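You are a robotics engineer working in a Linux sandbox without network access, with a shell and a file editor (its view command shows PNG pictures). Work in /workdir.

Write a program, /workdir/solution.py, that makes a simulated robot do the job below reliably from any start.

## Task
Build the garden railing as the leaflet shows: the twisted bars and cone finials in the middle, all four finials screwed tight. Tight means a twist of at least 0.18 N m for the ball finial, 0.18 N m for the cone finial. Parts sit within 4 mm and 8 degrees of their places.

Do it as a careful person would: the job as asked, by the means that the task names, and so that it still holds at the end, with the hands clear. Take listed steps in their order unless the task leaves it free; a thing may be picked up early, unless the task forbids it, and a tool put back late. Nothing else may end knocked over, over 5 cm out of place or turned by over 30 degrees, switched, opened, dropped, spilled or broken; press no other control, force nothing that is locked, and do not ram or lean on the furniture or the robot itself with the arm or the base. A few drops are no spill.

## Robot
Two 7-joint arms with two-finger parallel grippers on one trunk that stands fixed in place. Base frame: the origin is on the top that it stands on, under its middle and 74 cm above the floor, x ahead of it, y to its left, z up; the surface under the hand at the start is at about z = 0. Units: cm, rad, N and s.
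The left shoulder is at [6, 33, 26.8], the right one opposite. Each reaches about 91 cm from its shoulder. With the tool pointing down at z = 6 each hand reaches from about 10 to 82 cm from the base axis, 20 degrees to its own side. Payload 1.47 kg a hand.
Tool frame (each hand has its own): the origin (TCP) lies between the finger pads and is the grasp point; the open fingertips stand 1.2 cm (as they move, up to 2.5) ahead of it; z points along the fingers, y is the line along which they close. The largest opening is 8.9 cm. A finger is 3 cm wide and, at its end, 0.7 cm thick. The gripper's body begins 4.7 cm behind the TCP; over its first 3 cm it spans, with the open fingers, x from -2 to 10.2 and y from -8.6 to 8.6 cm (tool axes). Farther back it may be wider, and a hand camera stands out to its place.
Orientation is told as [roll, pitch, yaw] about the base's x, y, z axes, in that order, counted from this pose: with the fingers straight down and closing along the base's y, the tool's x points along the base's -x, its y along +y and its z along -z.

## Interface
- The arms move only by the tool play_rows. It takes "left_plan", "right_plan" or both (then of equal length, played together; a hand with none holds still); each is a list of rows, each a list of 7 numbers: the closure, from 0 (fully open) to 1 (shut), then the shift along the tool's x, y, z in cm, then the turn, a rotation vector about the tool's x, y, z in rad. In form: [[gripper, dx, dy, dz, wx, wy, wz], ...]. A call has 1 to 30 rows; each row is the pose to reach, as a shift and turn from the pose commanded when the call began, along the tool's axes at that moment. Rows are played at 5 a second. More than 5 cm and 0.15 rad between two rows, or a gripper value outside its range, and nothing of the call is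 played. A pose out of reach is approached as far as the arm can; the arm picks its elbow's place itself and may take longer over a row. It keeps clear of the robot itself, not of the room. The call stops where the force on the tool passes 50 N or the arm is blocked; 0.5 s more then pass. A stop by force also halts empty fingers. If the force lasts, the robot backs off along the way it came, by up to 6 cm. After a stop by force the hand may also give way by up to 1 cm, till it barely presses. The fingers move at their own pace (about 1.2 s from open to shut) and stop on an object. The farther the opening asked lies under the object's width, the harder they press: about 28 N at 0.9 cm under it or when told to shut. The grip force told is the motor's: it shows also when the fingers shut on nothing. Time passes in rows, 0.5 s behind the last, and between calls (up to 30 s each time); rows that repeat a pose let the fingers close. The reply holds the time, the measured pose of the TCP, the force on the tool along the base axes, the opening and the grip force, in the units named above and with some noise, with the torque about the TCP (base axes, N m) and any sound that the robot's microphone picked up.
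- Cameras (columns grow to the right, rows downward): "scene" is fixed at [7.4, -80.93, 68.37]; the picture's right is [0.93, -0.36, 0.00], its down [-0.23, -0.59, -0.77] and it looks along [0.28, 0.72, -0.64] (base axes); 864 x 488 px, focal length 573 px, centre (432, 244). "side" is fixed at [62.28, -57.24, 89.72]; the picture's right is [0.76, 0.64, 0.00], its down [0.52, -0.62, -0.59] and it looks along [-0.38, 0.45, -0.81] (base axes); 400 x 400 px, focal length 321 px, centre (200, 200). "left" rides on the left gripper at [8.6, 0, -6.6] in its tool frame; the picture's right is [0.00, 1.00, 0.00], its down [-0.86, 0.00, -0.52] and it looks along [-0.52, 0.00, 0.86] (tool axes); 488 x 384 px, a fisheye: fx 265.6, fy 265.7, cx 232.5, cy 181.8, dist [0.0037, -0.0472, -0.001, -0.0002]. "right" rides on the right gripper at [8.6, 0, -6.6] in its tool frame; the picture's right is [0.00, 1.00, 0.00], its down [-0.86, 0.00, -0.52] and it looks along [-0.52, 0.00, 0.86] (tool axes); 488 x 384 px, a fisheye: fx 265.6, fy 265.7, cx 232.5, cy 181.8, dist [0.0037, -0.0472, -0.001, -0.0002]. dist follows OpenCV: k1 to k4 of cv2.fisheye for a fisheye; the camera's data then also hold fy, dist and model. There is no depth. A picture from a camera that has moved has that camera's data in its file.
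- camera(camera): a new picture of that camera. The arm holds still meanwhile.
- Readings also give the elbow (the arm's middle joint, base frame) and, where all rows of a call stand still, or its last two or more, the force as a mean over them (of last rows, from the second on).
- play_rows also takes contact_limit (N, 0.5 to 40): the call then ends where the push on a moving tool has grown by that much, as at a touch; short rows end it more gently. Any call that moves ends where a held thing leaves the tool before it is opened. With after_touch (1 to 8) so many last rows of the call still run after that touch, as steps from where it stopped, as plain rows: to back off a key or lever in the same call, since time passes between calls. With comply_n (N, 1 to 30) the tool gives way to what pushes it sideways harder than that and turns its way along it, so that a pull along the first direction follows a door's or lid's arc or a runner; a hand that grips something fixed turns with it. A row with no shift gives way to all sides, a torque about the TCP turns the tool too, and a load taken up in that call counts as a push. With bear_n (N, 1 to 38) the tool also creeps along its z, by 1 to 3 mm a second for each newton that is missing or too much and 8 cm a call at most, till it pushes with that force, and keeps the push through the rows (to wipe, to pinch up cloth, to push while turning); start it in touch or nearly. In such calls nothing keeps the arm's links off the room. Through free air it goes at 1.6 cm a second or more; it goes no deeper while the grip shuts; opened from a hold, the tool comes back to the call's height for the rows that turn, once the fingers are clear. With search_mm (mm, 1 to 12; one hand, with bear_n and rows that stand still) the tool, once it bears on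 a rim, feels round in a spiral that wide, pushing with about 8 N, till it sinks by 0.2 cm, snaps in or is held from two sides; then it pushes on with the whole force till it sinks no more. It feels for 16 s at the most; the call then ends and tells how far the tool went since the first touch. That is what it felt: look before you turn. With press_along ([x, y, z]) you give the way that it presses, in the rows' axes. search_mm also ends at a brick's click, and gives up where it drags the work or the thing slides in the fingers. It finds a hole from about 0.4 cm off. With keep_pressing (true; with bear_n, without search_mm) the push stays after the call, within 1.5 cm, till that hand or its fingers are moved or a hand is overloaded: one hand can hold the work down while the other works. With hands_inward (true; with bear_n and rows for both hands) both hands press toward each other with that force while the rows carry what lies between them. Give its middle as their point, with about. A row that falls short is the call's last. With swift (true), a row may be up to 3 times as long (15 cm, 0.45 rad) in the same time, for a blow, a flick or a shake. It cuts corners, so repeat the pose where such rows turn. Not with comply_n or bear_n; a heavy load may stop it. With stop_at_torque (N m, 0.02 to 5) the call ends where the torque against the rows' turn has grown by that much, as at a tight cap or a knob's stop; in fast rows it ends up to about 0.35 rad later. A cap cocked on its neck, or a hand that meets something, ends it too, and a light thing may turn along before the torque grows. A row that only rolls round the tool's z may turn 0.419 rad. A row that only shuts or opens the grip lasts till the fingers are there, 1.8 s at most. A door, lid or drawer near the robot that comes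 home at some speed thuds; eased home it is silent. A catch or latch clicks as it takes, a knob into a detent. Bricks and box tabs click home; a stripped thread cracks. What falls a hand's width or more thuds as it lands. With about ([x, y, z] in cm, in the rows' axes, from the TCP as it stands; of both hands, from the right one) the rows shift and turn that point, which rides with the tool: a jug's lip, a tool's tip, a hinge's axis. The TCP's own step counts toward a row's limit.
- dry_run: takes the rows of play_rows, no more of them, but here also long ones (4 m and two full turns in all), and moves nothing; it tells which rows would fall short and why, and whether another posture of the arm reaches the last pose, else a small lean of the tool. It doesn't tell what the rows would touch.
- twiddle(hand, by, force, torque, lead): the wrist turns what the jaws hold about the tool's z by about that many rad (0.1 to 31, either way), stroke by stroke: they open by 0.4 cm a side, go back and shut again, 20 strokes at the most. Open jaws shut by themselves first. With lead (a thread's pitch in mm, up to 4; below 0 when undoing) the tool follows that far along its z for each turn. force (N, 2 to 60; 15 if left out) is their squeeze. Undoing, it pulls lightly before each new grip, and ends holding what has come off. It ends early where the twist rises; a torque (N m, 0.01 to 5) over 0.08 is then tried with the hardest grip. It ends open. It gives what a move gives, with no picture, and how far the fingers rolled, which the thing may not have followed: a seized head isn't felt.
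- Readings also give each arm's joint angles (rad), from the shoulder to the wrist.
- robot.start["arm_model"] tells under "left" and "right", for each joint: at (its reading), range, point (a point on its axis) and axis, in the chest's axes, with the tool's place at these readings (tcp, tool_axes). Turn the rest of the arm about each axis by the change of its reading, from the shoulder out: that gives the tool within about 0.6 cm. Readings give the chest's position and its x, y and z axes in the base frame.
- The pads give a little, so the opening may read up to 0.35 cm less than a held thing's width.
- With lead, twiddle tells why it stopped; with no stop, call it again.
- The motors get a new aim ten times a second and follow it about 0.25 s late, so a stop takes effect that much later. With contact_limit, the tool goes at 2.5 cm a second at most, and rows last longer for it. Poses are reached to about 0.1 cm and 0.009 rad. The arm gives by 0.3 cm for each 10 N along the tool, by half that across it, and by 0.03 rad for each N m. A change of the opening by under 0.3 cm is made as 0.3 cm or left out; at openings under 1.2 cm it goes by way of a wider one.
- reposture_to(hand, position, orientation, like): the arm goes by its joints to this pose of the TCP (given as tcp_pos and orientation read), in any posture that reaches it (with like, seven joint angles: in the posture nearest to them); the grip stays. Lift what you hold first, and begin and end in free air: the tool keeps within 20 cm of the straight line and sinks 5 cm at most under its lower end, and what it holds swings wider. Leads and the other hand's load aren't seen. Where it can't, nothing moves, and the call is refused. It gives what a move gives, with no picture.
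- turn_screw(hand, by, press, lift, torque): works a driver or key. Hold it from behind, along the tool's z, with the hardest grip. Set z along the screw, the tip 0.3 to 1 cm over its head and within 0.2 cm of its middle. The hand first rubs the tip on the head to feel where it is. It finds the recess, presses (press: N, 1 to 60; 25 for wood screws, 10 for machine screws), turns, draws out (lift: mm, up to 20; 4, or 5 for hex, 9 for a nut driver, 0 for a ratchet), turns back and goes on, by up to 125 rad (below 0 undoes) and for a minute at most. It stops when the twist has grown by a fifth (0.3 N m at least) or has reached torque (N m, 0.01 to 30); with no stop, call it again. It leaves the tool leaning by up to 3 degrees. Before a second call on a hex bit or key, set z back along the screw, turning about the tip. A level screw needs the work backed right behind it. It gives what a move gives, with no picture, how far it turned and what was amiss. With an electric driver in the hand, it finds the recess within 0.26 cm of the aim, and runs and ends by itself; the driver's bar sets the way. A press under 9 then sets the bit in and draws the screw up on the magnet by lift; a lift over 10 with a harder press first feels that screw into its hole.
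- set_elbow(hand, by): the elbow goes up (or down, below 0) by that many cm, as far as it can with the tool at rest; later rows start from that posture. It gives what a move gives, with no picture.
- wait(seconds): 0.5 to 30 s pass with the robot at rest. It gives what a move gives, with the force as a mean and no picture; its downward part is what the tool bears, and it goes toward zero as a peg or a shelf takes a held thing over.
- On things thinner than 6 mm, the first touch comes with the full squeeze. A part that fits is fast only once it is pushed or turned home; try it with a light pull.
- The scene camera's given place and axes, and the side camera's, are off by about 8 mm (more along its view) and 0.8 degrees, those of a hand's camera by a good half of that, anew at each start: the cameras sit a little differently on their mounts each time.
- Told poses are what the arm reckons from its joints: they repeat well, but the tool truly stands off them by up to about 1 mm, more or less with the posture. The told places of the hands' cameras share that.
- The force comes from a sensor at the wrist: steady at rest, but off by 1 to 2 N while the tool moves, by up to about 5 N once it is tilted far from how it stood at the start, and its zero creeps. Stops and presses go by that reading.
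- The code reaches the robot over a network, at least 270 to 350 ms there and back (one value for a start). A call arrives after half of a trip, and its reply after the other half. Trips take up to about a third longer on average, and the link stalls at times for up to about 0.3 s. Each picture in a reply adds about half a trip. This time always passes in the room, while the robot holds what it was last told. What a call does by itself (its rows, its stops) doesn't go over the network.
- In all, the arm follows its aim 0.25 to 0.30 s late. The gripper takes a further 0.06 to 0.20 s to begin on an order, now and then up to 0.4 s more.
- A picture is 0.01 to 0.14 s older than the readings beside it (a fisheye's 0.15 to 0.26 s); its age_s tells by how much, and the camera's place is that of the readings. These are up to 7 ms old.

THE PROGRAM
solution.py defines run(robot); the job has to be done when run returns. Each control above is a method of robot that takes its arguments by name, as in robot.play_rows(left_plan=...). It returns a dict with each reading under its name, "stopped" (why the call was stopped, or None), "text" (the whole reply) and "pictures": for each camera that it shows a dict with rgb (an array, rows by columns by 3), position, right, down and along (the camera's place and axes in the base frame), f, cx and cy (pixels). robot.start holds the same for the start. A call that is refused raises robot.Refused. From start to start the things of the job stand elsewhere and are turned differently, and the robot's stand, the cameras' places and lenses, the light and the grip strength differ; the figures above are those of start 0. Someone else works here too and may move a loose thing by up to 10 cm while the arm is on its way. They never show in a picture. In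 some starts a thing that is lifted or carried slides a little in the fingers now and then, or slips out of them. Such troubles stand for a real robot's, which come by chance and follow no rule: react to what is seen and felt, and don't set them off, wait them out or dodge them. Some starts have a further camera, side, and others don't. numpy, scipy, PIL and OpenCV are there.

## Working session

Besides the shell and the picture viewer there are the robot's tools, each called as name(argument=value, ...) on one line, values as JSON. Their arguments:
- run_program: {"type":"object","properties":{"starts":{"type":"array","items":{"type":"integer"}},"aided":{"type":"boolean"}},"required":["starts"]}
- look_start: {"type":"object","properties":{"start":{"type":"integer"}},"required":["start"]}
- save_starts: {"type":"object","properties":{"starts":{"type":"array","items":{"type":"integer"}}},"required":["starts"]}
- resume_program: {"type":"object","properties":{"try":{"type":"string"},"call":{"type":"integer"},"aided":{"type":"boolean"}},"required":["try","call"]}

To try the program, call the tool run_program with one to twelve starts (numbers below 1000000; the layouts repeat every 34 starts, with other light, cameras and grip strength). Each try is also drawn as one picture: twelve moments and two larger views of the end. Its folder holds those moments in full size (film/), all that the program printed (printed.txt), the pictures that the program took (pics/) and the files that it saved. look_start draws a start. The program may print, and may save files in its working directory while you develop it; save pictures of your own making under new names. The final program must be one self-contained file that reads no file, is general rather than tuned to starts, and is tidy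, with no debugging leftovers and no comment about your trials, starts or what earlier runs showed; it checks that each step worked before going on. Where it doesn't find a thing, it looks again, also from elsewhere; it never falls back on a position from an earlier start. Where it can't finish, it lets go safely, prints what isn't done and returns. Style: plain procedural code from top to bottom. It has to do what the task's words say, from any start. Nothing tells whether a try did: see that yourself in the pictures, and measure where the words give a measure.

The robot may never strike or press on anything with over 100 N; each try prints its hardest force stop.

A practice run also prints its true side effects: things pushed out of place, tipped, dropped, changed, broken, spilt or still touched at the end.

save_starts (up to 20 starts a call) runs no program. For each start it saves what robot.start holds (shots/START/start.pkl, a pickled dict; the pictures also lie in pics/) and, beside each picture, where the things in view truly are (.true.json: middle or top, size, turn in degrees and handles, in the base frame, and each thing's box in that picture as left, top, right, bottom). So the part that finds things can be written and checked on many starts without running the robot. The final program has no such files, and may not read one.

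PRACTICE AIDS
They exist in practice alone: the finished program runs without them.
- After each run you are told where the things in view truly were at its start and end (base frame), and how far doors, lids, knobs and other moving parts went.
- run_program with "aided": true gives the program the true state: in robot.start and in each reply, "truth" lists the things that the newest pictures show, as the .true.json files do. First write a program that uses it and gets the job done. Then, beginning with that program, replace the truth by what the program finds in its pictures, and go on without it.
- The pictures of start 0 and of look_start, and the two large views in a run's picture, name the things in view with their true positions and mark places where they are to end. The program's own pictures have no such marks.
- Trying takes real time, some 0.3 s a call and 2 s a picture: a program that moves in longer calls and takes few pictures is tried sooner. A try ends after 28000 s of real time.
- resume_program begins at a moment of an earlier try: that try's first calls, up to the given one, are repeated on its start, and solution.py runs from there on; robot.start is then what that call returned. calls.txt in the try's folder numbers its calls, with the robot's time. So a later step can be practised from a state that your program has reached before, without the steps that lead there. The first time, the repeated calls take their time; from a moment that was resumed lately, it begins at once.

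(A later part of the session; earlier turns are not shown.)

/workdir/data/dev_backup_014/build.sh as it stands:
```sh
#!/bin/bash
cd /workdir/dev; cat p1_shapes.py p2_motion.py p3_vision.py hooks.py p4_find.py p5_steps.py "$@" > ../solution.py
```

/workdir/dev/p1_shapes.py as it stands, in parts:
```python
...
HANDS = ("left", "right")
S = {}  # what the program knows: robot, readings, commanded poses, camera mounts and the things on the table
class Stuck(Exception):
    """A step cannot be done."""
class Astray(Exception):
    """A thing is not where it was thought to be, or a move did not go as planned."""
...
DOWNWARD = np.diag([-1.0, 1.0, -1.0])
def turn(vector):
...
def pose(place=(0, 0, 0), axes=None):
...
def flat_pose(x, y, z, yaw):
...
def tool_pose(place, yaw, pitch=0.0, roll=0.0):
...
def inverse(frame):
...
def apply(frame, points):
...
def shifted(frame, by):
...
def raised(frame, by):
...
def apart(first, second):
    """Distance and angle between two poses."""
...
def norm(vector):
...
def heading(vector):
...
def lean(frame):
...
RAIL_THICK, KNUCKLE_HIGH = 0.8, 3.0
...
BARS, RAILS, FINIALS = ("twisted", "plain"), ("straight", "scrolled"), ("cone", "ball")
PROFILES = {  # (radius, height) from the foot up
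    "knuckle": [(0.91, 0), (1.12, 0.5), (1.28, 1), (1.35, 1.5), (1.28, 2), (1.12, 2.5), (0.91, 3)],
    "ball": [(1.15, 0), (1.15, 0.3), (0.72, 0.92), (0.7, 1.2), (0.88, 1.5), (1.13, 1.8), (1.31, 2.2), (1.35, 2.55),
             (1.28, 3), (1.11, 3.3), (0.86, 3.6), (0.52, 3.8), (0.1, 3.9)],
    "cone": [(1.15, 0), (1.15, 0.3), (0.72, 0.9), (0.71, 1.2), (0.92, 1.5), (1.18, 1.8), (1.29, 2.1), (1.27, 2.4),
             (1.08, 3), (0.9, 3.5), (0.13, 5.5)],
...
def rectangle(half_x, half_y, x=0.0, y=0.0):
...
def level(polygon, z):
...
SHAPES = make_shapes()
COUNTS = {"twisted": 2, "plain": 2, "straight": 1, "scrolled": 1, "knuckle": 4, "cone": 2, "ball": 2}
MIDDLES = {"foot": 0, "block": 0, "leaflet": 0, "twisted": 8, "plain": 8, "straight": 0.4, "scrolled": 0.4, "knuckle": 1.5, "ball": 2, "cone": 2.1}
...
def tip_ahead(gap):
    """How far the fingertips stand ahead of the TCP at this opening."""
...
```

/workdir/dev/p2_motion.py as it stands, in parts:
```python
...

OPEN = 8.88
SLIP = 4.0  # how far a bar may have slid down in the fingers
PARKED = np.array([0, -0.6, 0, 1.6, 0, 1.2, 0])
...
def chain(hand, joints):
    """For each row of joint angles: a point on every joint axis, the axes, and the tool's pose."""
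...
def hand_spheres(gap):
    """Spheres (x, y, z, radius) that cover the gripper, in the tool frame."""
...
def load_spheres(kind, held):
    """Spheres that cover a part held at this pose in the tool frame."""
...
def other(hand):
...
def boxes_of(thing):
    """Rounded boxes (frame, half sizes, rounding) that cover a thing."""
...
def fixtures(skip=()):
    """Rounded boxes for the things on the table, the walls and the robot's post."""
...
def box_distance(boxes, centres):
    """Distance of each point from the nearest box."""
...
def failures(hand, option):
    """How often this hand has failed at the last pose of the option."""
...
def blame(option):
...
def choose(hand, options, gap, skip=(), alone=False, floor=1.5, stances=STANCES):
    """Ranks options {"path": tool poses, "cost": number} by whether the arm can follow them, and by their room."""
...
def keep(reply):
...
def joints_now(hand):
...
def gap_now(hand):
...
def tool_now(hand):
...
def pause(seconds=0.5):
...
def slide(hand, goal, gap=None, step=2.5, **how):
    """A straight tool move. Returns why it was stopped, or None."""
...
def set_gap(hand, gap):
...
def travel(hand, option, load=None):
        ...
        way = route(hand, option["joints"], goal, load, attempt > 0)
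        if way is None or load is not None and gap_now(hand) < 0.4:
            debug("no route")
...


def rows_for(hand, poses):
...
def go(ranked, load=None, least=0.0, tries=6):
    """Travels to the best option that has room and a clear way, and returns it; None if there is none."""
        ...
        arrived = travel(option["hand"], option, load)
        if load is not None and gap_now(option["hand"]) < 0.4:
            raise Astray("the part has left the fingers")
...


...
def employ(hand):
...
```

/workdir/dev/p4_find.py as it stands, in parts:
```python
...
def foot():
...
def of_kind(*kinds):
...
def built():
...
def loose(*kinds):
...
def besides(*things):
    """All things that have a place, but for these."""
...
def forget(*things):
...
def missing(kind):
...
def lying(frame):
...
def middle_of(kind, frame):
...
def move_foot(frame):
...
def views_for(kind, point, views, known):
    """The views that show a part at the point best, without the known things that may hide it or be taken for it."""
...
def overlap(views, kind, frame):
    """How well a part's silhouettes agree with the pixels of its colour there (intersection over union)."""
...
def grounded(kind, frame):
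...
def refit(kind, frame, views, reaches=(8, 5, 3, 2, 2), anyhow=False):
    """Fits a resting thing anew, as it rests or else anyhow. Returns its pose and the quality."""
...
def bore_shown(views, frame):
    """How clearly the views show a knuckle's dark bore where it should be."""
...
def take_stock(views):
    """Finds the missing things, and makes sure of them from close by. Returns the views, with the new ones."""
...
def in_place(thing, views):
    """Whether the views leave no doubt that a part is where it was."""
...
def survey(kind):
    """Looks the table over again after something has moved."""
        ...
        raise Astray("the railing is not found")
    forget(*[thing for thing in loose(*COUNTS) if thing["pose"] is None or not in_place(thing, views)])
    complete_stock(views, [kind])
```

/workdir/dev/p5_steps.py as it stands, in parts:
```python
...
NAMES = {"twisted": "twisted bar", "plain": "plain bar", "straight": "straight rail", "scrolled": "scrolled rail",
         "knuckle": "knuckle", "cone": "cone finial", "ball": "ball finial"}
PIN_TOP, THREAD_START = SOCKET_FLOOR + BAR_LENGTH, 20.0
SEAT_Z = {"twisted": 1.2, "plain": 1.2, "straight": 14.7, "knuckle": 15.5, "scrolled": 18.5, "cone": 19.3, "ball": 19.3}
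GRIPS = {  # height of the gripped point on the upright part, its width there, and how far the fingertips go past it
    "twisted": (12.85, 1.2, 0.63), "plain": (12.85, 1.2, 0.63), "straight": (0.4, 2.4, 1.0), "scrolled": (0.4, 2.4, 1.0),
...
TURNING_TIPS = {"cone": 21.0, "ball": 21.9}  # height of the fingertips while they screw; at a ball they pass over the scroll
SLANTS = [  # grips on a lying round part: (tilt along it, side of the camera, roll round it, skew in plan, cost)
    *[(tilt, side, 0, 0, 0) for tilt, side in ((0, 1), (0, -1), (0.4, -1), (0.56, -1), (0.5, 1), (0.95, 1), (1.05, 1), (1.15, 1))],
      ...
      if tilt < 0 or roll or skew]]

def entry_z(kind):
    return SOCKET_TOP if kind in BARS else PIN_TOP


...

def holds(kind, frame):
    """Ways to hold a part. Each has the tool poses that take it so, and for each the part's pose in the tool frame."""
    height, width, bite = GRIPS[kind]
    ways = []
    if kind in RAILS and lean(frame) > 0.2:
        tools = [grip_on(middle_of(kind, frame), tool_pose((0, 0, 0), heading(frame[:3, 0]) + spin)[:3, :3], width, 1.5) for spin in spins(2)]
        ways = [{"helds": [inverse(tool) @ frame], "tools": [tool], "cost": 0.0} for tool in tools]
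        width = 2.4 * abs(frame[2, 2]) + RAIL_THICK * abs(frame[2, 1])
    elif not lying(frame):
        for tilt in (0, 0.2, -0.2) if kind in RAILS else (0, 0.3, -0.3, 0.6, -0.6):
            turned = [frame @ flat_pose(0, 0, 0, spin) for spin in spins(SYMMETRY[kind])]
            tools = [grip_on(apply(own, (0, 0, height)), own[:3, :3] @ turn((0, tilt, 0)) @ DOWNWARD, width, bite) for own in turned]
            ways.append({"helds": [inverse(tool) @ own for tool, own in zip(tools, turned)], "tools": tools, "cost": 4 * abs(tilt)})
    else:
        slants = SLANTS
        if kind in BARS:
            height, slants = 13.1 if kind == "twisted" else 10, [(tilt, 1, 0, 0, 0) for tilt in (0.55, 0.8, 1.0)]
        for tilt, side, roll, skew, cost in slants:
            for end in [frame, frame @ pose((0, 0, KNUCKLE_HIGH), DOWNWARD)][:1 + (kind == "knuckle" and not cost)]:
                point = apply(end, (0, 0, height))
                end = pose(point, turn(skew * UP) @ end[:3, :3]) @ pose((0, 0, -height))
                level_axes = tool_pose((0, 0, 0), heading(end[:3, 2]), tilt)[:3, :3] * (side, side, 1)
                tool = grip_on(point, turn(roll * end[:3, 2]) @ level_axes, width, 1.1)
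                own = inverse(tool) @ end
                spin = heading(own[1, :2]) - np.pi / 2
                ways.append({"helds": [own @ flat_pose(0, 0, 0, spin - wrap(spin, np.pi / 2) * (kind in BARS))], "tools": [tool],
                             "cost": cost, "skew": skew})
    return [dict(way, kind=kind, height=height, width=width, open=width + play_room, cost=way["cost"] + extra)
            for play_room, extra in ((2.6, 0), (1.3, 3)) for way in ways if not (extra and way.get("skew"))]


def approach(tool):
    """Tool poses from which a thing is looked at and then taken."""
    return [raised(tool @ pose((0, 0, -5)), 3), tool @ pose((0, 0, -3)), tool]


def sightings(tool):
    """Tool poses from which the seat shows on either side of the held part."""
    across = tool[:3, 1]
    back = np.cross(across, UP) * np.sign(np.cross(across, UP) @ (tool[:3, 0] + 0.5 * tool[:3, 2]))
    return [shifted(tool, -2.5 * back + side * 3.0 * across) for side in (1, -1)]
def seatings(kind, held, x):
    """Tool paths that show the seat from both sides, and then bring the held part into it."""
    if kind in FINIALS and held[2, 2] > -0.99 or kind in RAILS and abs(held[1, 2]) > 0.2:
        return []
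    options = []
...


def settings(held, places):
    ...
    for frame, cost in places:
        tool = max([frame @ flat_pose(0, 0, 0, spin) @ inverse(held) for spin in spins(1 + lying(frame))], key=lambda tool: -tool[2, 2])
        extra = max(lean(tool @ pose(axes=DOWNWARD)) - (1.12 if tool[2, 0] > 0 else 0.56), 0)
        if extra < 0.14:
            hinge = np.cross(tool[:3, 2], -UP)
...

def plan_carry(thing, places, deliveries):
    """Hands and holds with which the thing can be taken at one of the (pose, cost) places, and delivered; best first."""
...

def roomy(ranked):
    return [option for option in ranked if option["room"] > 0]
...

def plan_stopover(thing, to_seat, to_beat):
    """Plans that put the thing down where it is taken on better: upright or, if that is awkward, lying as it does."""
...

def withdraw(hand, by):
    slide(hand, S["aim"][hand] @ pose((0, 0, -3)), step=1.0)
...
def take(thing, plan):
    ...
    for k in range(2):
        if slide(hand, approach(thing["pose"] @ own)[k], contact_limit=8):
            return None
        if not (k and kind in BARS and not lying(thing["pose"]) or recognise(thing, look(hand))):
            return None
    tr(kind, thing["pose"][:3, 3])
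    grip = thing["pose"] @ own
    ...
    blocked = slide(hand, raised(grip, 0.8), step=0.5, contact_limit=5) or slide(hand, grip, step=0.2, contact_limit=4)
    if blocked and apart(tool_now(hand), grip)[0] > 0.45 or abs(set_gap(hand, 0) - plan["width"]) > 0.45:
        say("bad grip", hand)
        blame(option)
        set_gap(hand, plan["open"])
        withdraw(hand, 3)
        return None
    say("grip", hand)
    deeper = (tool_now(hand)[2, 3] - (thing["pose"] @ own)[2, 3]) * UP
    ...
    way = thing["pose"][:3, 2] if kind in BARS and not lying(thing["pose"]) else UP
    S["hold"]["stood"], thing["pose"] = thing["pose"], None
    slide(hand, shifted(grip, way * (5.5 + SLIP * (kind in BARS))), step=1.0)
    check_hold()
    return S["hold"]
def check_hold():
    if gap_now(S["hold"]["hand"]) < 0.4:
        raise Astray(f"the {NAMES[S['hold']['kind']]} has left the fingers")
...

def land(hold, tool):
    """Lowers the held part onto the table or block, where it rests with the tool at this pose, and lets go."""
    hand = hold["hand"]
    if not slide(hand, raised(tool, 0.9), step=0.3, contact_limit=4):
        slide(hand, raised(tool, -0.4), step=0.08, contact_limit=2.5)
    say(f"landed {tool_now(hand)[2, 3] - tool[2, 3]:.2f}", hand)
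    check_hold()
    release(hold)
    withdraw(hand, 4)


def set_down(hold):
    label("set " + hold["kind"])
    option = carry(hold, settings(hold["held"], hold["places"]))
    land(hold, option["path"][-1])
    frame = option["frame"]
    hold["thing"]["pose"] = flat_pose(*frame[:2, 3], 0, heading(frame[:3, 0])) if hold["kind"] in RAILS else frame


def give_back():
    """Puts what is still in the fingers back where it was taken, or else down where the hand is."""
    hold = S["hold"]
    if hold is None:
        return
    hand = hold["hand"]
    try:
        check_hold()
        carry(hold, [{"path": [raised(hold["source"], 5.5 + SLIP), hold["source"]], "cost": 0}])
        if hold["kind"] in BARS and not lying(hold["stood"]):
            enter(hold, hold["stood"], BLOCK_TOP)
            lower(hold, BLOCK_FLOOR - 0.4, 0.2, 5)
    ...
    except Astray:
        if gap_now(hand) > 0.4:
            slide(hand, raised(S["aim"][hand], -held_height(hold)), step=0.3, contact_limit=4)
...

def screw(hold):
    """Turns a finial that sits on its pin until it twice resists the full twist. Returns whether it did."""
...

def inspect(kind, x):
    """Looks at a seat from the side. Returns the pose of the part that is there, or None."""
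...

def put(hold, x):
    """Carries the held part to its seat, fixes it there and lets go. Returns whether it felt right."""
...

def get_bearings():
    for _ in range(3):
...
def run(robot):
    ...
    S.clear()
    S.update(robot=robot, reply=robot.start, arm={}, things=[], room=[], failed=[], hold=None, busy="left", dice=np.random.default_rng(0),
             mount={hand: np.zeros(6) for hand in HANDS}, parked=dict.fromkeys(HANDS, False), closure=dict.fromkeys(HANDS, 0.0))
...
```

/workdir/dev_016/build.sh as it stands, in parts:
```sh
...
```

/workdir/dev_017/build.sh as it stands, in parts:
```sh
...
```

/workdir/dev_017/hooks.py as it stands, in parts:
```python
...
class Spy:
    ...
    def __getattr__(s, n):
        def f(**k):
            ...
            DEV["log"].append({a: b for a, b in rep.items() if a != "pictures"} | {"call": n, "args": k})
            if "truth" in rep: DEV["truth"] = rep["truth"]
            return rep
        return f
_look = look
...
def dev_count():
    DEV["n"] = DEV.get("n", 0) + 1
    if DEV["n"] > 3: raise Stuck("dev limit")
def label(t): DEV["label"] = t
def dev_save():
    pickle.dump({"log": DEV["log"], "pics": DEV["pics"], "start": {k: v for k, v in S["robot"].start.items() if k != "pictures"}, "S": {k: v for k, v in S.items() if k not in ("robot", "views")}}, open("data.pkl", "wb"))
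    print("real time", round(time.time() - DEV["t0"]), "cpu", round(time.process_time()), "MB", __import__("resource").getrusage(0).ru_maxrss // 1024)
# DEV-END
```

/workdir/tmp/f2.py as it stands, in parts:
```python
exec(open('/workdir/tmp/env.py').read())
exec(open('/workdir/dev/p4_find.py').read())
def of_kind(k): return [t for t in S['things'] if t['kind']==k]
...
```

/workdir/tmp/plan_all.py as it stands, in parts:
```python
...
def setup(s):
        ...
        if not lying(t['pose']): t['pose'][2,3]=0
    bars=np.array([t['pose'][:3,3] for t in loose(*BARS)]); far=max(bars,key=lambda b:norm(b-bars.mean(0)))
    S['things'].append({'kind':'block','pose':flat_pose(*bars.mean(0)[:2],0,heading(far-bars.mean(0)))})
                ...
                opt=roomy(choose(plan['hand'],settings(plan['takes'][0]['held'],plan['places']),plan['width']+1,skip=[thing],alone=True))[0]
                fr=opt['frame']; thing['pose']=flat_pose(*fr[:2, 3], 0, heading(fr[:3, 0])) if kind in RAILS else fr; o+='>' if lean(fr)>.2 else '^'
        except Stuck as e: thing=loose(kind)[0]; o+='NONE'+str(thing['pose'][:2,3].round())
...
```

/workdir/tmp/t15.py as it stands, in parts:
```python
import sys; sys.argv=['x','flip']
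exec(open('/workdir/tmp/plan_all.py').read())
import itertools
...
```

```bash
cd /workdir; python - <<'EOF'
p=open('dev/p5_steps.py').read()
# ---- holds
a=p.index('SLANTS = ['); b=p.index('def entry_z(')
p=p[:a]+'''SLANTS = [  # grips on a lying round part: (tilt along it, side of the camera, roll round it, cost)
    *[(tilt, side, 0, 0) for tilt, side in ((0.4, -1), (0.56, -1), (0.5, 1), (0.95, 1), (1.05, 1), (1.15, 1))],
    *[(0.55, side, roll, 1 + 4 * abs(roll)) for side in (1, -1) for roll in (0.35, -0.35, 0.55, -0.55)]]


'''+p[b:]
a=p.index('def holds('); b=p.index('def approach(')
p=p[:a]+'''def holds(kind, frame):
    """Ways to hold a part so that it can be seated or stood up: tool poses, and for each the part's pose in the tool frame."""
    height, width, bite = GRIPS[kind]
    ways = []
    if kind in RAILS and lean(frame) > 0.2:
        return []
    if not lying(frame):
        for tilt in (0, 0.2, -0.2) if kind in RAILS else (0, 0.3, -0.3, 0.6, -0.6):
            turned = [frame @ flat_pose(0, 0, 0, spin) for spin in spins(SYMMETRY[kind])]
            tools = [grip_on(apply(own, (0, 0, height)), own[:3, :3] @ turn((0, tilt, 0)) @ DOWNWARD, width, bite) for own in turned]
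            ways.append({"helds": [inverse(tool) @ own for tool, own in zip(tools, turned)], "tools": tools, "cost": 4 * abs(tilt)})
    else:
        slants = SLANTS
        if kind in BARS:
            height, slants = 13.1 if kind == "twisted" else 10, [(tilt, 1, 0, 0) for tilt in (0.55, 0.8, 1.0)]
        for tilt, side, roll, cost in slants:
            for end in [frame, frame @ pose((0, 0, KNUCKLE_HIGH), DOWNWARD)][:1 + (kind == "knuckle")]:
                level_axes = tool_pose((0, 0, 0), heading(end[:3, 2]), tilt)[:3, :3] * (side, side, 1)
                tool = grip_on(apply(end, (0, 0, height)), turn(roll * end[:3, 2]) @ level_axes, width, 1.1)
                own = inverse(tool) @ end
                ways.append({"helds": [own @ flat_pose(0, 0, 0, heading(own[1, :2]) - np.pi / 2)], "tools": [tool], "cost": cost})
    return [dict(way, kind=kind, height=height, width=width, open=width + play_room, cost=way["cost"] + extra)
            for play_room, extra in ((2.6, 0), (1.3, 3)) for way in ways]


def rough_holds(thing):
    """Ways to hold a part anyhow, only to bring it to a better place; the easiest that have room round the gripper."""
    kind, frame = thing["kind"], thing["pose"]
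    axis, ways, boxes = frame[:3, 0 if kind in RAILS else 2], [], fixtures([thing, *of_kind("rest")])
    if kind in PROFILES:
        piece = apply(frame, SHAPES[kind]["points"]) - middle_of(kind, frame)
        starts = [(0, aside, yaw, 0, lying(frame) * (abs(np.sin(yaw)) + 2 * abs(np.sin(2 * yaw))) + abs(aside))
                  for yaw in spins(12) for aside in (0, 0.8, -0.8)]
    else:
        piece = (level(rectangle(1.2, 0.4), 0)[:, [2, 0, 1]] if kind in RAILS else level(rectangle(0.65, 0.65), 0)) @ frame[:3, :3].T
        starts = [(offset, 0, yaw, -np.arcsin(axis[2]) * np.cos(yaw), abs(offset) / 2)
                  for yaw in spins(2) for offset in (0, 2, -2, 4.5, -4.5, 7, -7)[:5 if kind in BARS else 7]]
    leans = [(0, 0), (0.5, 0), (-0.5, 0), (0, 0.3), (0, -0.3), (0, 0.6), (0, -0.6)]
    for (offset, aside, yaw, slope, cost), (pitch, roll), bite, play_room in product(starts, leans, (1.0, 0.5), (2.6, 1.1)):
        axes = tool_pose((0, 0, 0), heading(axis) + yaw, slope + pitch, roll)[:3, :3]
        across = piece @ axes[:, 1]
        point = middle_of(kind, frame) + offset * axis + aside * axes[:, 0] + (across.max() + across.min()) / 2 * axes[:, 1]
        tool, width = grip_on(point, axes, np.ptp(across), bite), np.ptp(across)
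        spheres = hand_spheres(width + play_room)
        room = (box_distance(boxes, apply(tool, spheres[:, :3])) - spheres[:, 3]).min()
        cost += 2 * abs(pitch) + 4 * abs(roll) + (bite < 1) + 1.5 * (play_room < 2) - 2 * min(room - 1, 0)
        ways += [{"helds": [inverse(tool) @ frame], "tools": [tool], "cost": cost, "kind": kind, "width": width,
                  "open": width + play_room, "rough": True}] * bool(room > 0)
    return sorted(ways, key=lambda way: way["cost"])[:60]


'''+p[b:]
p=p.replace('''    if kind in FINIALS and held[2, 2] > -0.99 or kind in RAILS and abs(held[1, 2]) > 0.2:
''','''    if kind in FINIALS and held[2, 2] > -0.99:
''')
p=p.replace('''        tool = max([frame @ flat_pose(0, 0, 0, spin) @ inverse(held) for spin in spins(1 + lying(frame))], key=lambda tool: -tool[2, 2])
        extra = max(lean(tool @ pose(axes=DOWNWARD)) - (1.12 if tool[2, 0] > 0 else 0.56), 0)
''','''        tool = max([frame @ flat_pose(0, 0, 0, spin) @ inverse(held) for spin in spins(1 + lying(frame))], key=lambda tool: -tool[2, 2])
        extra = max(lean(tool @ pose(axes=DOWNWARD)) - (1.12 if tool[2, 0] > 0.3 else 0.56 if tool[2, 0] < -0.3 else 0.8), 0)
''')
a=p.index('def plan_carry('); b=p.index('def roomy(')
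p=p[:a]+'''def plan_carry(thing, places, deliveries, rough=False):
    """Hands and holds with which the thing can be taken at one of the (pose, cost) places, and delivered; best first."""
    plans = []
    by_hold = zip(*[rough_holds(thing) if rough else holds(thing["kind"], frame) for frame, _ in places])
    for same in sorted(by_hold, key=lambda same: same[0]["cost"]):
        hold = same[0]
        if any(plan["sure"] and plan["cost"] < hold["cost"] for plan in plans):
            break
        paths = deliveries(hold["helds"][0])
        grips = [{"path": approach(tool), "held": held, "cost": cost, "frame": frame}
                 for each, (frame, cost) in zip(same, places) for tool, held in zip(each["tools"], each["helds"])]
        for hand in HANDS if paths else ():
            takes = roomy(choose(hand, grips, hold["open"], skip=[thing, *of_kind("rest")], alone=True))
            gives = takes and roomy(choose(hand, paths, hold["width"] + 1, skip=[thing], alone=True))
            if gives:
                sure = all((rough or best["room"] > 0.55) and not best["flip"] and not failures(hand, best) for best in (takes[0], gives[0]))
                plans.append(dict(hold, hand=hand, takes=takes, sure=sure,
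                                  score=takes[0]["score"] + gives[0]["score"] - hold["cost"] - 0.5 * (hand != S["busy"])))
    return sorted(plans, key=lambda plan: -plan["score"])


'''+p[b:]
a=p.index('def plan_stopover('); b=p.index('def withdraw(')
p=p[:a]+'''def tipped(kind, angle):
    """The pose of a part on the table with its middle over the origin: a rail rolled, or another part tilted, by the angle."""
    return grounded(kind, pose(axes=turn((angle, 0, 0) if kind in RAILS else (0, angle, 0))) @ pose((0, 0, -MIDDLES[kind])))


def plan_stopover(thing, to_seat, to_beat):
    """Plans that put the thing down where it is taken on better: upright or, if that is awkward, lying."""
    kind, frame = thing["kind"], thing["pose"]
    plans, onward, then, rest, landing = [], to_seat, np.inf, np.eye(4), np.eye(4)
    if kind in PROFILES or kind in BARS and not lying(frame):
        upright, then = good_places(thing, rest, to_seat)
        plans = [dict(plan, places=upright, score=min(plan["score"], then) - 1.5)
                 for plan in plan_carry(thing, [(frame, 0)], lambda held: settings(held, upright))[:1]]
        if max([to_beat] + [plan["score"] for plan in plans]) > 2:
            return plans
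    if kind in RAILS:
        roll = np.arctan2(frame[2, 1], frame[2, 2])
        landing = tipped(kind, np.copysign(max(abs(roll) - 0.75, min(abs(roll), 0.7)), roll))
    elif lying(frame):
        rest, landing = tipped(kind, np.pi / 2), tipped(kind, np.pi / 2 if kind in BARS else lean(frame))
        if kind in PROFILES:
            onward, then = lambda held: settings(held, upright), then - 1.5
    places, least = good_places(thing, rest, onward)
    places = [(place @ inverse(rest) @ landing, cost) for place, cost in places]
    return plans + [dict(plan, places=places, score=min(plan["score"], min(least, then + 1.5) - 1.5 * (onward is not to_seat)) - 1.5)
                    for plan in plan_carry(thing, [(frame, 0)], lambda held: settings(held, places), rough=True)[:1]]


def on_railing(thing):
    """Whether a loose part touches the railing, where it may be in the way."""
    body = load_spheres(thing["kind"], thing["pose"])[3 * (thing["kind"] in BARS):]
    return (box_distance([box for part in (S["foot"], *built()) for box in boxes_of(part)], body[:, :3]) - body[:, 3]).min() < 0.5


def plan_step(kind, x):
    """Chooses a part and how to carry it: to its seat or else, to be taken better next, to a place on the table."""
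    def to_seat(held):
        return seatings(kind, held, x)

    for things in ([thing for thing in loose(kind) if on_railing(thing)], loose(kind)):
        plans = [(thing, plan) for thing in things if kind in BARS or lean(thing["pose"]) < 0.2
                 for plan in plan_carry(thing, [(thing["pose"], 0)], to_seat)[:1]]
        for thing in sorted(things, key=lambda thing: norm(thing["pose"][:3, 3] - apply(foot(), (x, 0, 0)))):
            to_beat = max([plan["score"] for _, plan in plans], default=-np.inf)
            if to_beat < (-np.inf if thing.get("stowed") else 3):
                plans += [(thing, plan) for plan in plan_stopover(thing, to_seat, to_beat)]
        if plans:
            return max(plans, key=lambda pair: pair[1]["score"])
    raise Stuck(f"neither hand can bring a {NAMES[kind]} to its place")


# ---------------------------------------------------------------- taking a part and setting it down

def recognise(thing, view):
    """Fits the thing in a close picture. It has to show as thought, unless it has been found there for the second time."""
    kind, before = thing["kind"], thing["pose"]
    middle = middle_of(kind, before)
    views = views_for(kind, middle, [view], besides(thing))
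    frame, quality = refit(kind, before, views, (10, 6, 4, 3, 2, 2))
    if quality == 0:
        frame, quality = refit(kind, before, [view], (6, 4, 3, 2, 2))
    alike = kind not in PROFILES or overlap(views, kind, frame) > 0.65
    debug("refit", kind, frame[:3, 3] - before[:3, 3], round(lean(frame), 2), round(quality, 2), round(overlap(views, kind, frame), 2), round(bore_shown(views, frame), 2))
    if quality > 0.4 and alike and (kind != "knuckle" or lean(frame) > 0.2 or bore_shown(views, frame) > 0.15):
        thing["pose"] = frame
    elif all(norm(middle - spot) > 0.7 for spot in S["doubts"]):
        S["doubts"].append(middle)
        raise Astray(f"the {NAMES[kind]} is not where it was")


'''+p[b:]
p=p.replace('''        if not (k and kind in BARS and not lying(thing["pose"]) or recognise(thing, look(hand))):
            return None
''','''        if not (k and kind in BARS and not lying(thing["pose"])):
            recognise(thing, look(hand))
''')
p=p.replace('''    if blocked and apart(tool_now(hand), grip)[0] > 0.45 or abs(set_gap(hand, 0) - plan["width"]) > 0.45:
        say("bad grip", hand)
        blame(option)
        set_gap(hand, plan["open"])
        withdraw(hand, 3)
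        return None
''','''    narrowest, widest = (0.4, plan["open"]) if "rough" in plan else (plan["width"] - 0.45, plan["width"] + 0.45)
    if blocked and apart(tool_now(hand), grip)[0] > 0.45 or not narrowest < set_gap(hand, 0) < widest:
        say("bad grip", hand)
        blame(option)
        set_gap(hand, plan["open"])
        withdraw(hand, 3)
        raise Astray(f"the {NAMES[kind]} cannot be gripped as planned")
''')
p=p.replace('''    S["hold"]["stood"], thing["pose"] = thing["pose"], None
''','''    S["hold"]["stood"], thing["pose"] = thing["pose"], None
    S["hold"]["width"] = gap_now(hand) if "rough" in plan else plan["width"]
''')
p=p.replace('gap_now(S["hold"]["hand"]) < 0.4','gap_now(S["hold"]["hand"]) < EMPTY').replace('gap_now(hand) > 0.4','gap_now(hand) > EMPTY')
a=p.index('def land('); b=p.index('def give_back(')
p=p[:a]+'''def land(hold, tool):
    """Lowers the held part onto the table, where it rests with the tool at about this pose, and lets go."""
    hand, rolled = hold["hand"], abs(tool[2, 1])
    if not slide(hand, raised(tool, 0.9), step=0.3, contact_limit=4):
        slide(hand, raised(tool, -1.0), step=0.08, contact_limit=2.5)
    say(f"landed {tool_now(hand)[2, 3] - tool[2, 3]:.2f}", hand)
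    check_hold()
    if rolled > 0.4:
        slide(hand, raised(S["aim"][hand], 0.4))
    release(hold, 2.6 - 2 * rolled)
    withdraw(hand, 4)


def set_down(hold):
    """Puts the held part on its free place, and looks how it has come to rest if it was only roughly held."""
    label("set " + hold["kind"])
    thing, option = hold["thing"], carry(hold, settings(hold["held"], hold["places"]))
    land(hold, option["path"][-1])
    thing["pose"] = option["frame"]
    if "rough" in hold:
        thing["fresh"] = True
        take_stock([])
        if missing(hold["kind"]):
            raise Astray(f"the {NAMES[hold['kind']]} is not where it was put")


'''+p[b:]
p=p.replace('''        if hold["kind"] in BARS and not lying(hold["stood"]):
''','''        if "stowed" in hold["thing"]:
''')
# ---- screw / confirm / build_in
a=p.index('def screw('); b=p.index('def inspect(')
p=p[:a]+'''def screw(hand, kind, axis):
    """Turns a finial that sits on its pin until it twice resists the full twist. Returns whether it did."""
    yaw, height, stops = heading(-tool_now(hand)[:2, 0]), TURNING_TIPS[kind] + tip_ahead(GRIPS[kind][1]), 0
    label("screw")
    for _ in range(16):
        reply = keep(S["robot"].twiddle(hand=hand, by=6.2, force=15, torque=TWIST, lead=0.1))
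        S["aim"][hand], S["closure"][hand], S["hold"] = tool_now(hand), 1 - gap_now(hand) / OPEN, None
        say("twiddle", hand)
        if reply["stopped"] and "torque asked" not in reply["stopped"]:
            return False
        stops = stops + 1 if reply["stopped"] else 0
        if stops == 2:
            return True
        slide(hand, tool_pose((*axis, height + 0.3), yaw), step=0.2, contact_limit=6)
        slide(hand, raised(S["aim"][hand], height + 0.08 * stops - tool_now(hand)[2, 3]), step=0.1, contact_limit=6)
    return False


def leave_seat(hand, width):
    set_gap(hand, width + 1.6)
    S["hold"] = None
    slide(hand, raised(S["aim"][hand], max(PIN_TOP + 9.5 - S["aim"][hand][2, 3], 0)))


def screw_again(thing, x):
    """Comes down on a finial that was left on its pin, and screws it on. Returns whether it got tight."""
    kind, width = thing["kind"], GRIPS[thing["kind"]][1]
    held = pose((0, 0, TURNING_TIPS[kind] + tip_ahead(width) + 0.3 - THREAD_START), DOWNWARD)
    options = [dict(option, path=[raised(option["path"][-1], 7), *option["path"][3:]]) for option in seatings(kind, held, x)]
    for hand in (S["busy"], other(S["busy"])):
        employ(hand)
        set_gap(hand, width + 1.6)
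        option = go(choose(hand, options, width + 1.6, skip=[thing]))
        if option:
            tight = not slide(hand, option["path"][-1], step=0.3, contact_limit=5) and screw(hand, kind, option["path"][-1][:2, 3])
            leave_seat(hand, width)
            return tight
    return False


'''+p[b:]
a=p.index('def put('); b=p.index('def get_bearings(')
p=p[:a]+'''def bring_in(hold, x, option):
    """Measures the held part and its seat, and enters the one in the other."""
    kind = hold["kind"]
    for attempt in range(5):
        before = foot()
        seat = sight(hold, x, option["spin"])
        if apart(before, foot())[0] > 1.5:
            option = carry(hold, seatings(kind, hold["held"], x))
            continue
        if not hold.get("gauged") and (attempt or kind in BARS + FINIALS):
            gauge(hold, seat)
            seat = sight(hold, x, option["spin"])
        seat = seat @ flat_pose(0, 0, 0, (0, 0, 0.1, -0.1, 0)[attempt] * (kind in BARS))
        if enter(hold, seat, entry_z(kind)):
            return
        lift(hold, hover_z(kind))
    blame(option)
    raise Astray(f"the {NAMES[kind]} does not go in")


def put(hold, x):
    """Carries the held part to its seat, fixes it there and lets go. Returns whether it felt right."""
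    hand, kind = hold["hand"], hold["kind"]
    label("put " + kind)
    option = carry(hold, seatings(kind, hold["held"], x))
    try:
        bring_in(hold, x, option)
        fixed = screw(hand, kind, held_pose(hold)[:2, 3]) if kind in FINIALS else push_home(hold)
    except Astray:
        if gap_now(hand) > EMPTY:
            raise
        fixed = False
    leave_seat(hand, hold["width"])
    hold["thing"]["pose"] = foot() @ pose((x, 0, SEAT_Z[kind]))
    return fixed


def confirm(thing, x, fixed):
    """Checks a part that was put in its seat, and counts it as built if it is right. Returns whether it is."""
    kind, found = thing["kind"], inspect(thing["kind"], x)
    for _ in range(2 * (kind in FINIALS)):
        if found is not None and not fixed:
            fixed, found = screw_again(thing, x), inspect(kind, x)
    if found is None:
        print(f"The {NAMES[kind]} does not show in its seat; looking for it on the table.")
        forget(thing)
        survey(kind)
        forget(*[each for each in loose(kind) if fixed and apart(each["pose"], thing["pose"])[0] < 1.5])
        if not (fixed and missing(kind)):
            return False
        found = thing["pose"]
        S["things"].append(thing)
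    thing["pose"] = found
    thing.pop("stowed", None)
    if abs(found[2, 3] - SEAT_Z[kind]) < (0.6 if fixed else 0.3) and (fixed or kind not in FINIALS):
        thing["seat"] = flat_pose(x, 0, SEAT_Z[kind], 0)
        move_foot(foot())
    elif kind in FINIALS:
        raise Stuck(f"the {NAMES[kind]} does not get tight")
    return "seat" in thing


# ---------------------------------------------------------------- the job

def build_in(kind, x):
    """Does one step of the leaflet, looking the table over again whenever something has gone astray."""
    stale = False
    for _ in range(20):
        thing = None
        try:
            if stale or not loose(kind):
                survey(kind)
                stale = False
            if not loose(kind):
                raise Stuck(f"no loose {NAMES[kind]} is found")
            thing, plan = plan_step(kind, x)
            debug("PLAN", kind, x, plan["hand"], round(plan["score"], 1), round(plan["cost"], 1), "stop" * ("places" in plan), "rough" * ("rough" in plan), thing["pose"][:3, 3], round(lean(thing["pose"]), 2))
            hold = take(thing, plan)
            if hold and "places" in hold:
                set_down(hold)
            elif hold and confirm(thing, x, put(hold, x)):
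                return
        except Astray as trouble:
            print(f"{trouble}; looking again")
            debug("ASTRAY", trouble)
            dev_count()
            give_back()
            forget(thing)
            stale = True
    raise Stuck(f"the {NAMES[kind]} cannot be fitted")


'''+p[b:]
p=p.replace('room=[], failed=[],','room=[], failed=[], doubts=[],')
open('dev/p5_steps.py','w').write(p)
p=open('dev/p2_motion.py').read()
p=p.replace('OPEN = 8.88\n','OPEN, EMPTY = 8.88, 0.3  # the widest opening, and the one under which the fingers hold nothing\n').replace('gap_now(hand) < 0.4','gap_now(hand) < EMPTY').replace('gap_now(option["hand"]) < 0.4','gap_now(option["hand"]) < EMPTY')
open('dev/p2_motion.py','w').write(p)
p=open('dev/p4_find.py').read()
p=p.replace('''    forget(*[thing for thing in loose(*COUNTS) if thing["pose"] is None or not in_place(thing, views)])''','''    forget(*[thing for thing in loose(*COUNTS) if not in_place(thing, views)])''')
open('dev/p4_find.py','w').write(p)
p=open('dev/hooks.py').read()
p=p.replace('DEV["n"] > 3','DEV["n"] > 14')
open('dev/hooks.py','w').write(p)
EOF
dev/build.sh; python tmp/lint.py; grep -h "grip\|left the" runs/016*/log.txt | grep -o "gap [0-9.]*" | sort | uniq -c | sort -k3 -n | head -20; grep -h -B1 "ASTRAY the part" runs/016*/log.txt | head -12 | cut -c1-200
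```

```text
unused [] longest 282 lines 2262
     15 gap 0.0
     13 gap 0.79
     10 gap 0.8
      4 gap 0.81
      4 gap 0.82
      1 gap 1.22
      2 gap 2.39
      2 gap 2.4
      5 gap 2.41
      2 gap 2.42
      2 gap 2.54
      1 gap 2.55
      2 gap 2.56
      1 gap 2.58
      4 gap 2.59
      5 gap 2.61
      6 gap 2.62
      4 gap 2.63
      5 gap 2.64
      4 gap 2.65
[916 p93] MOVE [29.43, 1.95, 27.53] [-0.004, -0.003, 0.26] F [-0.3, 0.9, 0.4] gap 0.0 heard: thud stopped in row 1 (right hand): the held thing left the tool; the commanded pose is now the measured on
[916 p93] ASTRAY the part has left the fingers
--
[996 p81] no route
[996 p81] ASTRAY the part has left the fingers
--
[1088 p91] no route
[1088 p91] ASTRAY the part has left the fingers
--
[1176 p101] no route
[1176 p101] ASTRAY the part has left the fingers
--
```

```bash
cd /workdir; python - <<'EOF'
p=open('dev/p5_steps.py').read()
p=p.replace('''        if kind in PROFILES:
            onward, then = lambda held: settings(held, upright), then - 1.5
    places, least = good_places(thing, rest, onward)
    places = [(place @ inverse(rest) @ landing, cost) for place, cost in places]
    return plans + [dict(plan, places=places, score=min(plan["score"], min(least, then + 1.5) - 1.5 * (onward is not to_seat)) - 1.5)
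                    for plan in plan_carry(thing, [(frame, 0)], lambda held: settings(held, places), rough=True)[:1]]
''','''    if kind in PROFILES and lying(frame):
        places, least = good_places(thing, rest, lambda held: settings(held, upright))
        then = min(least, then) - 1.5
    else:
        places, then = good_places(thing, rest, to_seat)
    places = [(place @ inverse(rest) @ landing, cost) for place, cost in places]
    return plans + [dict(plan, places=places, score=min(plan["score"], then) - 1.5)
                    for plan in plan_carry(thing, [(frame, 0)], lambda held: settings(held, places), rough=True)[:1]]
''')
p=p.replace('''    plans, onward, then, rest, landing = [], to_seat, np.inf, np.eye(4), np.eye(4)
''','''    plans, rest, landing = [], np.eye(4), np.eye(4)
''')
p=p.replace('''        if slide(hand, approach(thing["pose"] @ own)[k], contact_limit=8):
            return None
''','''        if slide(hand, approach(thing["pose"] @ own)[k], contact_limit=8):
            blame(option)
            raise Astray(f"something is in the way to the {NAMES[kind]}")
''')
open('dev/p5_steps.py','w').write(p)
p=open('tmp/plan_all.py').read()
p=p.replace("thing['pose']=flat_pose(*fr[:2, 3], 0, heading(fr[:3, 0])) if kind in RAILS else fr; o+='>' if lean(fr)>.2 else '^'","thing['pose']=flat_pose(*fr[:2, 3], 0, heading(fr[:3, 0])) if kind in RAILS else fr; o+='>' if 'rough' in plan else '^'")
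p=p.replace("    bars=np.array","    for t in loose(*BARS): t['stowed']=True\n    bars=np.array")
open('tmp/plan_all.py','w').write(p)
EOF
(timeout 570 python tmp/plan_all.py flip 'range(0,17)' > tmp/o1.txt 2>&1 &  timeout 570 python tmp/plan_all.py flip 'range(17,34)' > tmp/o2.txt 2>&1; wait); cat tmp/o1.txt tmp/o2.txt
```

```text
0 l l l l | l | l l lt rt | r | l(3)^l l0.5(3)^r | l(3)^r lt(1)>l(3)^l 62
1 l l l l | r | l r l0.8t rt | r | l(3)>l(3)^l l0.8tt(0)^l | lt(3)^l ltt(2)^r 92
2 l l l l | r | l r r r | r | l0.2(2)>r0.5(3)^l ltt(2)^l | ltt(3)^l lt(1)>l(3)^r 87
3 l l l r | r | l r ltt(2) rt(3)>r | r | l l^l | l(3)^l l(2)^r 60
4 l l l r | r | l r r rt | r | l(3)>l^l lt(3)>l^l | r l(2)^r 69
5 l l l l | l | l l rt r0.3tt(-0) | l0.2 | l^l l(3)>l^l | l0.8t(3)^l lt(1)>l(3)^l 92
6 l l l l | r | r lt rt rtt(2) | r>r | l(2)>r(2)^l l0.7tt(-0)^r | l l(2)^r 63
7 rt r r l | r | r r r r | r | l^r lt(2)>l(2)^r | r r 25
17 r rt lt rt | l | l l lt lt | l0.4tt(1)>l | l l(3)>l^l | rt(3)^l l(2)^l 55
18 l l l r | r | l r r rtt(2) | r | l rt^l | l0.6(2)^l l0.6(1)>l(2)^l 57
19 l l l l | r | l r lt rt | r | r lt>r | ltt(2)^l l0.1(2)^l 90
20 l l l l | l | l r rt ltt(2) | l | l rt(3)>l^l | r0.6 l(1)>l(3)^l 60
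21 l l l l | r | l rt rt r0.4tt(1) | r | l(3)>l(3)^l ltt(2)^l | l(2)^r lt(3)^l 78
22 l r l r | r | r r rt r0.1tt(-1) | r | l^l l0.2t(1)>l^l | l l(2)^r 69
23 l l r l | r | r r l rtt(2) | r | l^l lt(3)>l^l | l(2)^l r(1)>r(3)^r 71
24 l l l l | r | l r rt ltt(2) | r | l lt(3)>l^l | l(3)^l rt(3)^r 58
```

```bash
cd /workdir; cat > dev/e9.py <<'EOF'


# ---- experiment: drop parts on their way and recover
import os
_swing, _take = swing, take
START = int(os.getcwd().split("start")[-1]) if "start" in os.getcwd() else 0
RNG = np.random.default_rng(START)
DROPS = [{"twisted": 2, "plain": 2, "straight": 1, "knuckle": 1, "scrolled": 2}, {"straight": 2, "knuckle": 4, "scrolled": 2}, {"scrolled": 1, "cone": 2, "ball": 3}][START % 3]
def swing(hand, joints):
    u = DEV.get("drop")
    if u is None or not S["hold"] or S["hold"]["hand"] != hand:
        return _swing(hand, joints)
    DEV["drop"] = None
    start = joints_now(hand)
    if u > 0:
        _swing(hand, start + (joints - start) * u)
    ahead = chain(hand, (start + (joints - start) * min(u + 0.1, 1.05))[None])[2][0]
    way = ahead[:3, 3] - S["aim"][hand][:3, 3]
    way = way / max(norm(way), 1e-6) * (2.5 if 0 < u < 0.85 else 0.01)
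    rows = rows_for(hand, [shifted(S["aim"][hand], way * k) for k in (1, 2, 3)])
    for k, row in enumerate(rows):
        if k: row[0] = 1 - (S["hold"]["width"] + 1.0) / OPEN
    debug("DROP", S["hold"]["kind"], round(u, 2), tool_now(hand)[:3, 3])
    keep(S["robot"].play_rows(**{f"{hand}_plan": rows})); S["aim"][hand] = tool_now(hand)
    pause(1); set_gap(hand, 0)
    return False
def take(thing, plan):
    DEV["drop"] = None
    if time.time() - DEV["t0"] > 3400: raise Stuck("dev time")
    hold = _take(thing, plan)
    if hold and DROPS.get(thing["kind"]) and "places" not in plan and DEV.get("dropped") != len(built()):
        DROPS[thing["kind"]] -= 1; DEV["drop"] = float(np.clip(RNG.uniform(-0.15, 1.1), 0, 1))
        if DROPS[thing["kind"]] < COUNTS[thing["kind"]] - sum(t["kind"] == thing["kind"] for t in built()): DEV["dropped"] = len(built())
    return hold
SEAT_Z.update(cone=19.8, ball=19.8)
def screw(hand, kind, axis):
    keep(S["robot"].twiddle(hand=hand, by=6.2, force=15, torque=TWIST, lead=0.1))
    S["aim"][hand], S["closure"][hand], S["hold"] = tool_now(hand), 1 - gap_now(hand) / OPEN, None
    return True
_find_missing = find_missing
def find_missing(views):
    _find_missing(views)
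    for thing in S["things"]:
        if thing.get("fresh") and len(built()) + DEV.get("n", 0): tr(thing["kind"], thing["pose"][:3, 3])
EOF
python - <<'EOF'
p=open('/workdir/dev/hooks.py').read()
p=p.replace('''            if "truth" in rep: DEV["truth"] = rep["truth"]
''','''            if "truth" in rep: DEV["truth"] = rep["truth"]
            if n == "camera" and len(DEV["pics"]) % 20 == 19: dev_save(False)
''').replace('def dev_save():','def dev_save(end=True):').replace('''    print("real time"''','''    if end: print("real time"''')
open('/workdir/dev/hooks.py','w').write(p)
EOF
dev/build.sh e9.py; python tmp/lint.py
```

```text
unused [] longest 282 lines 2310
```

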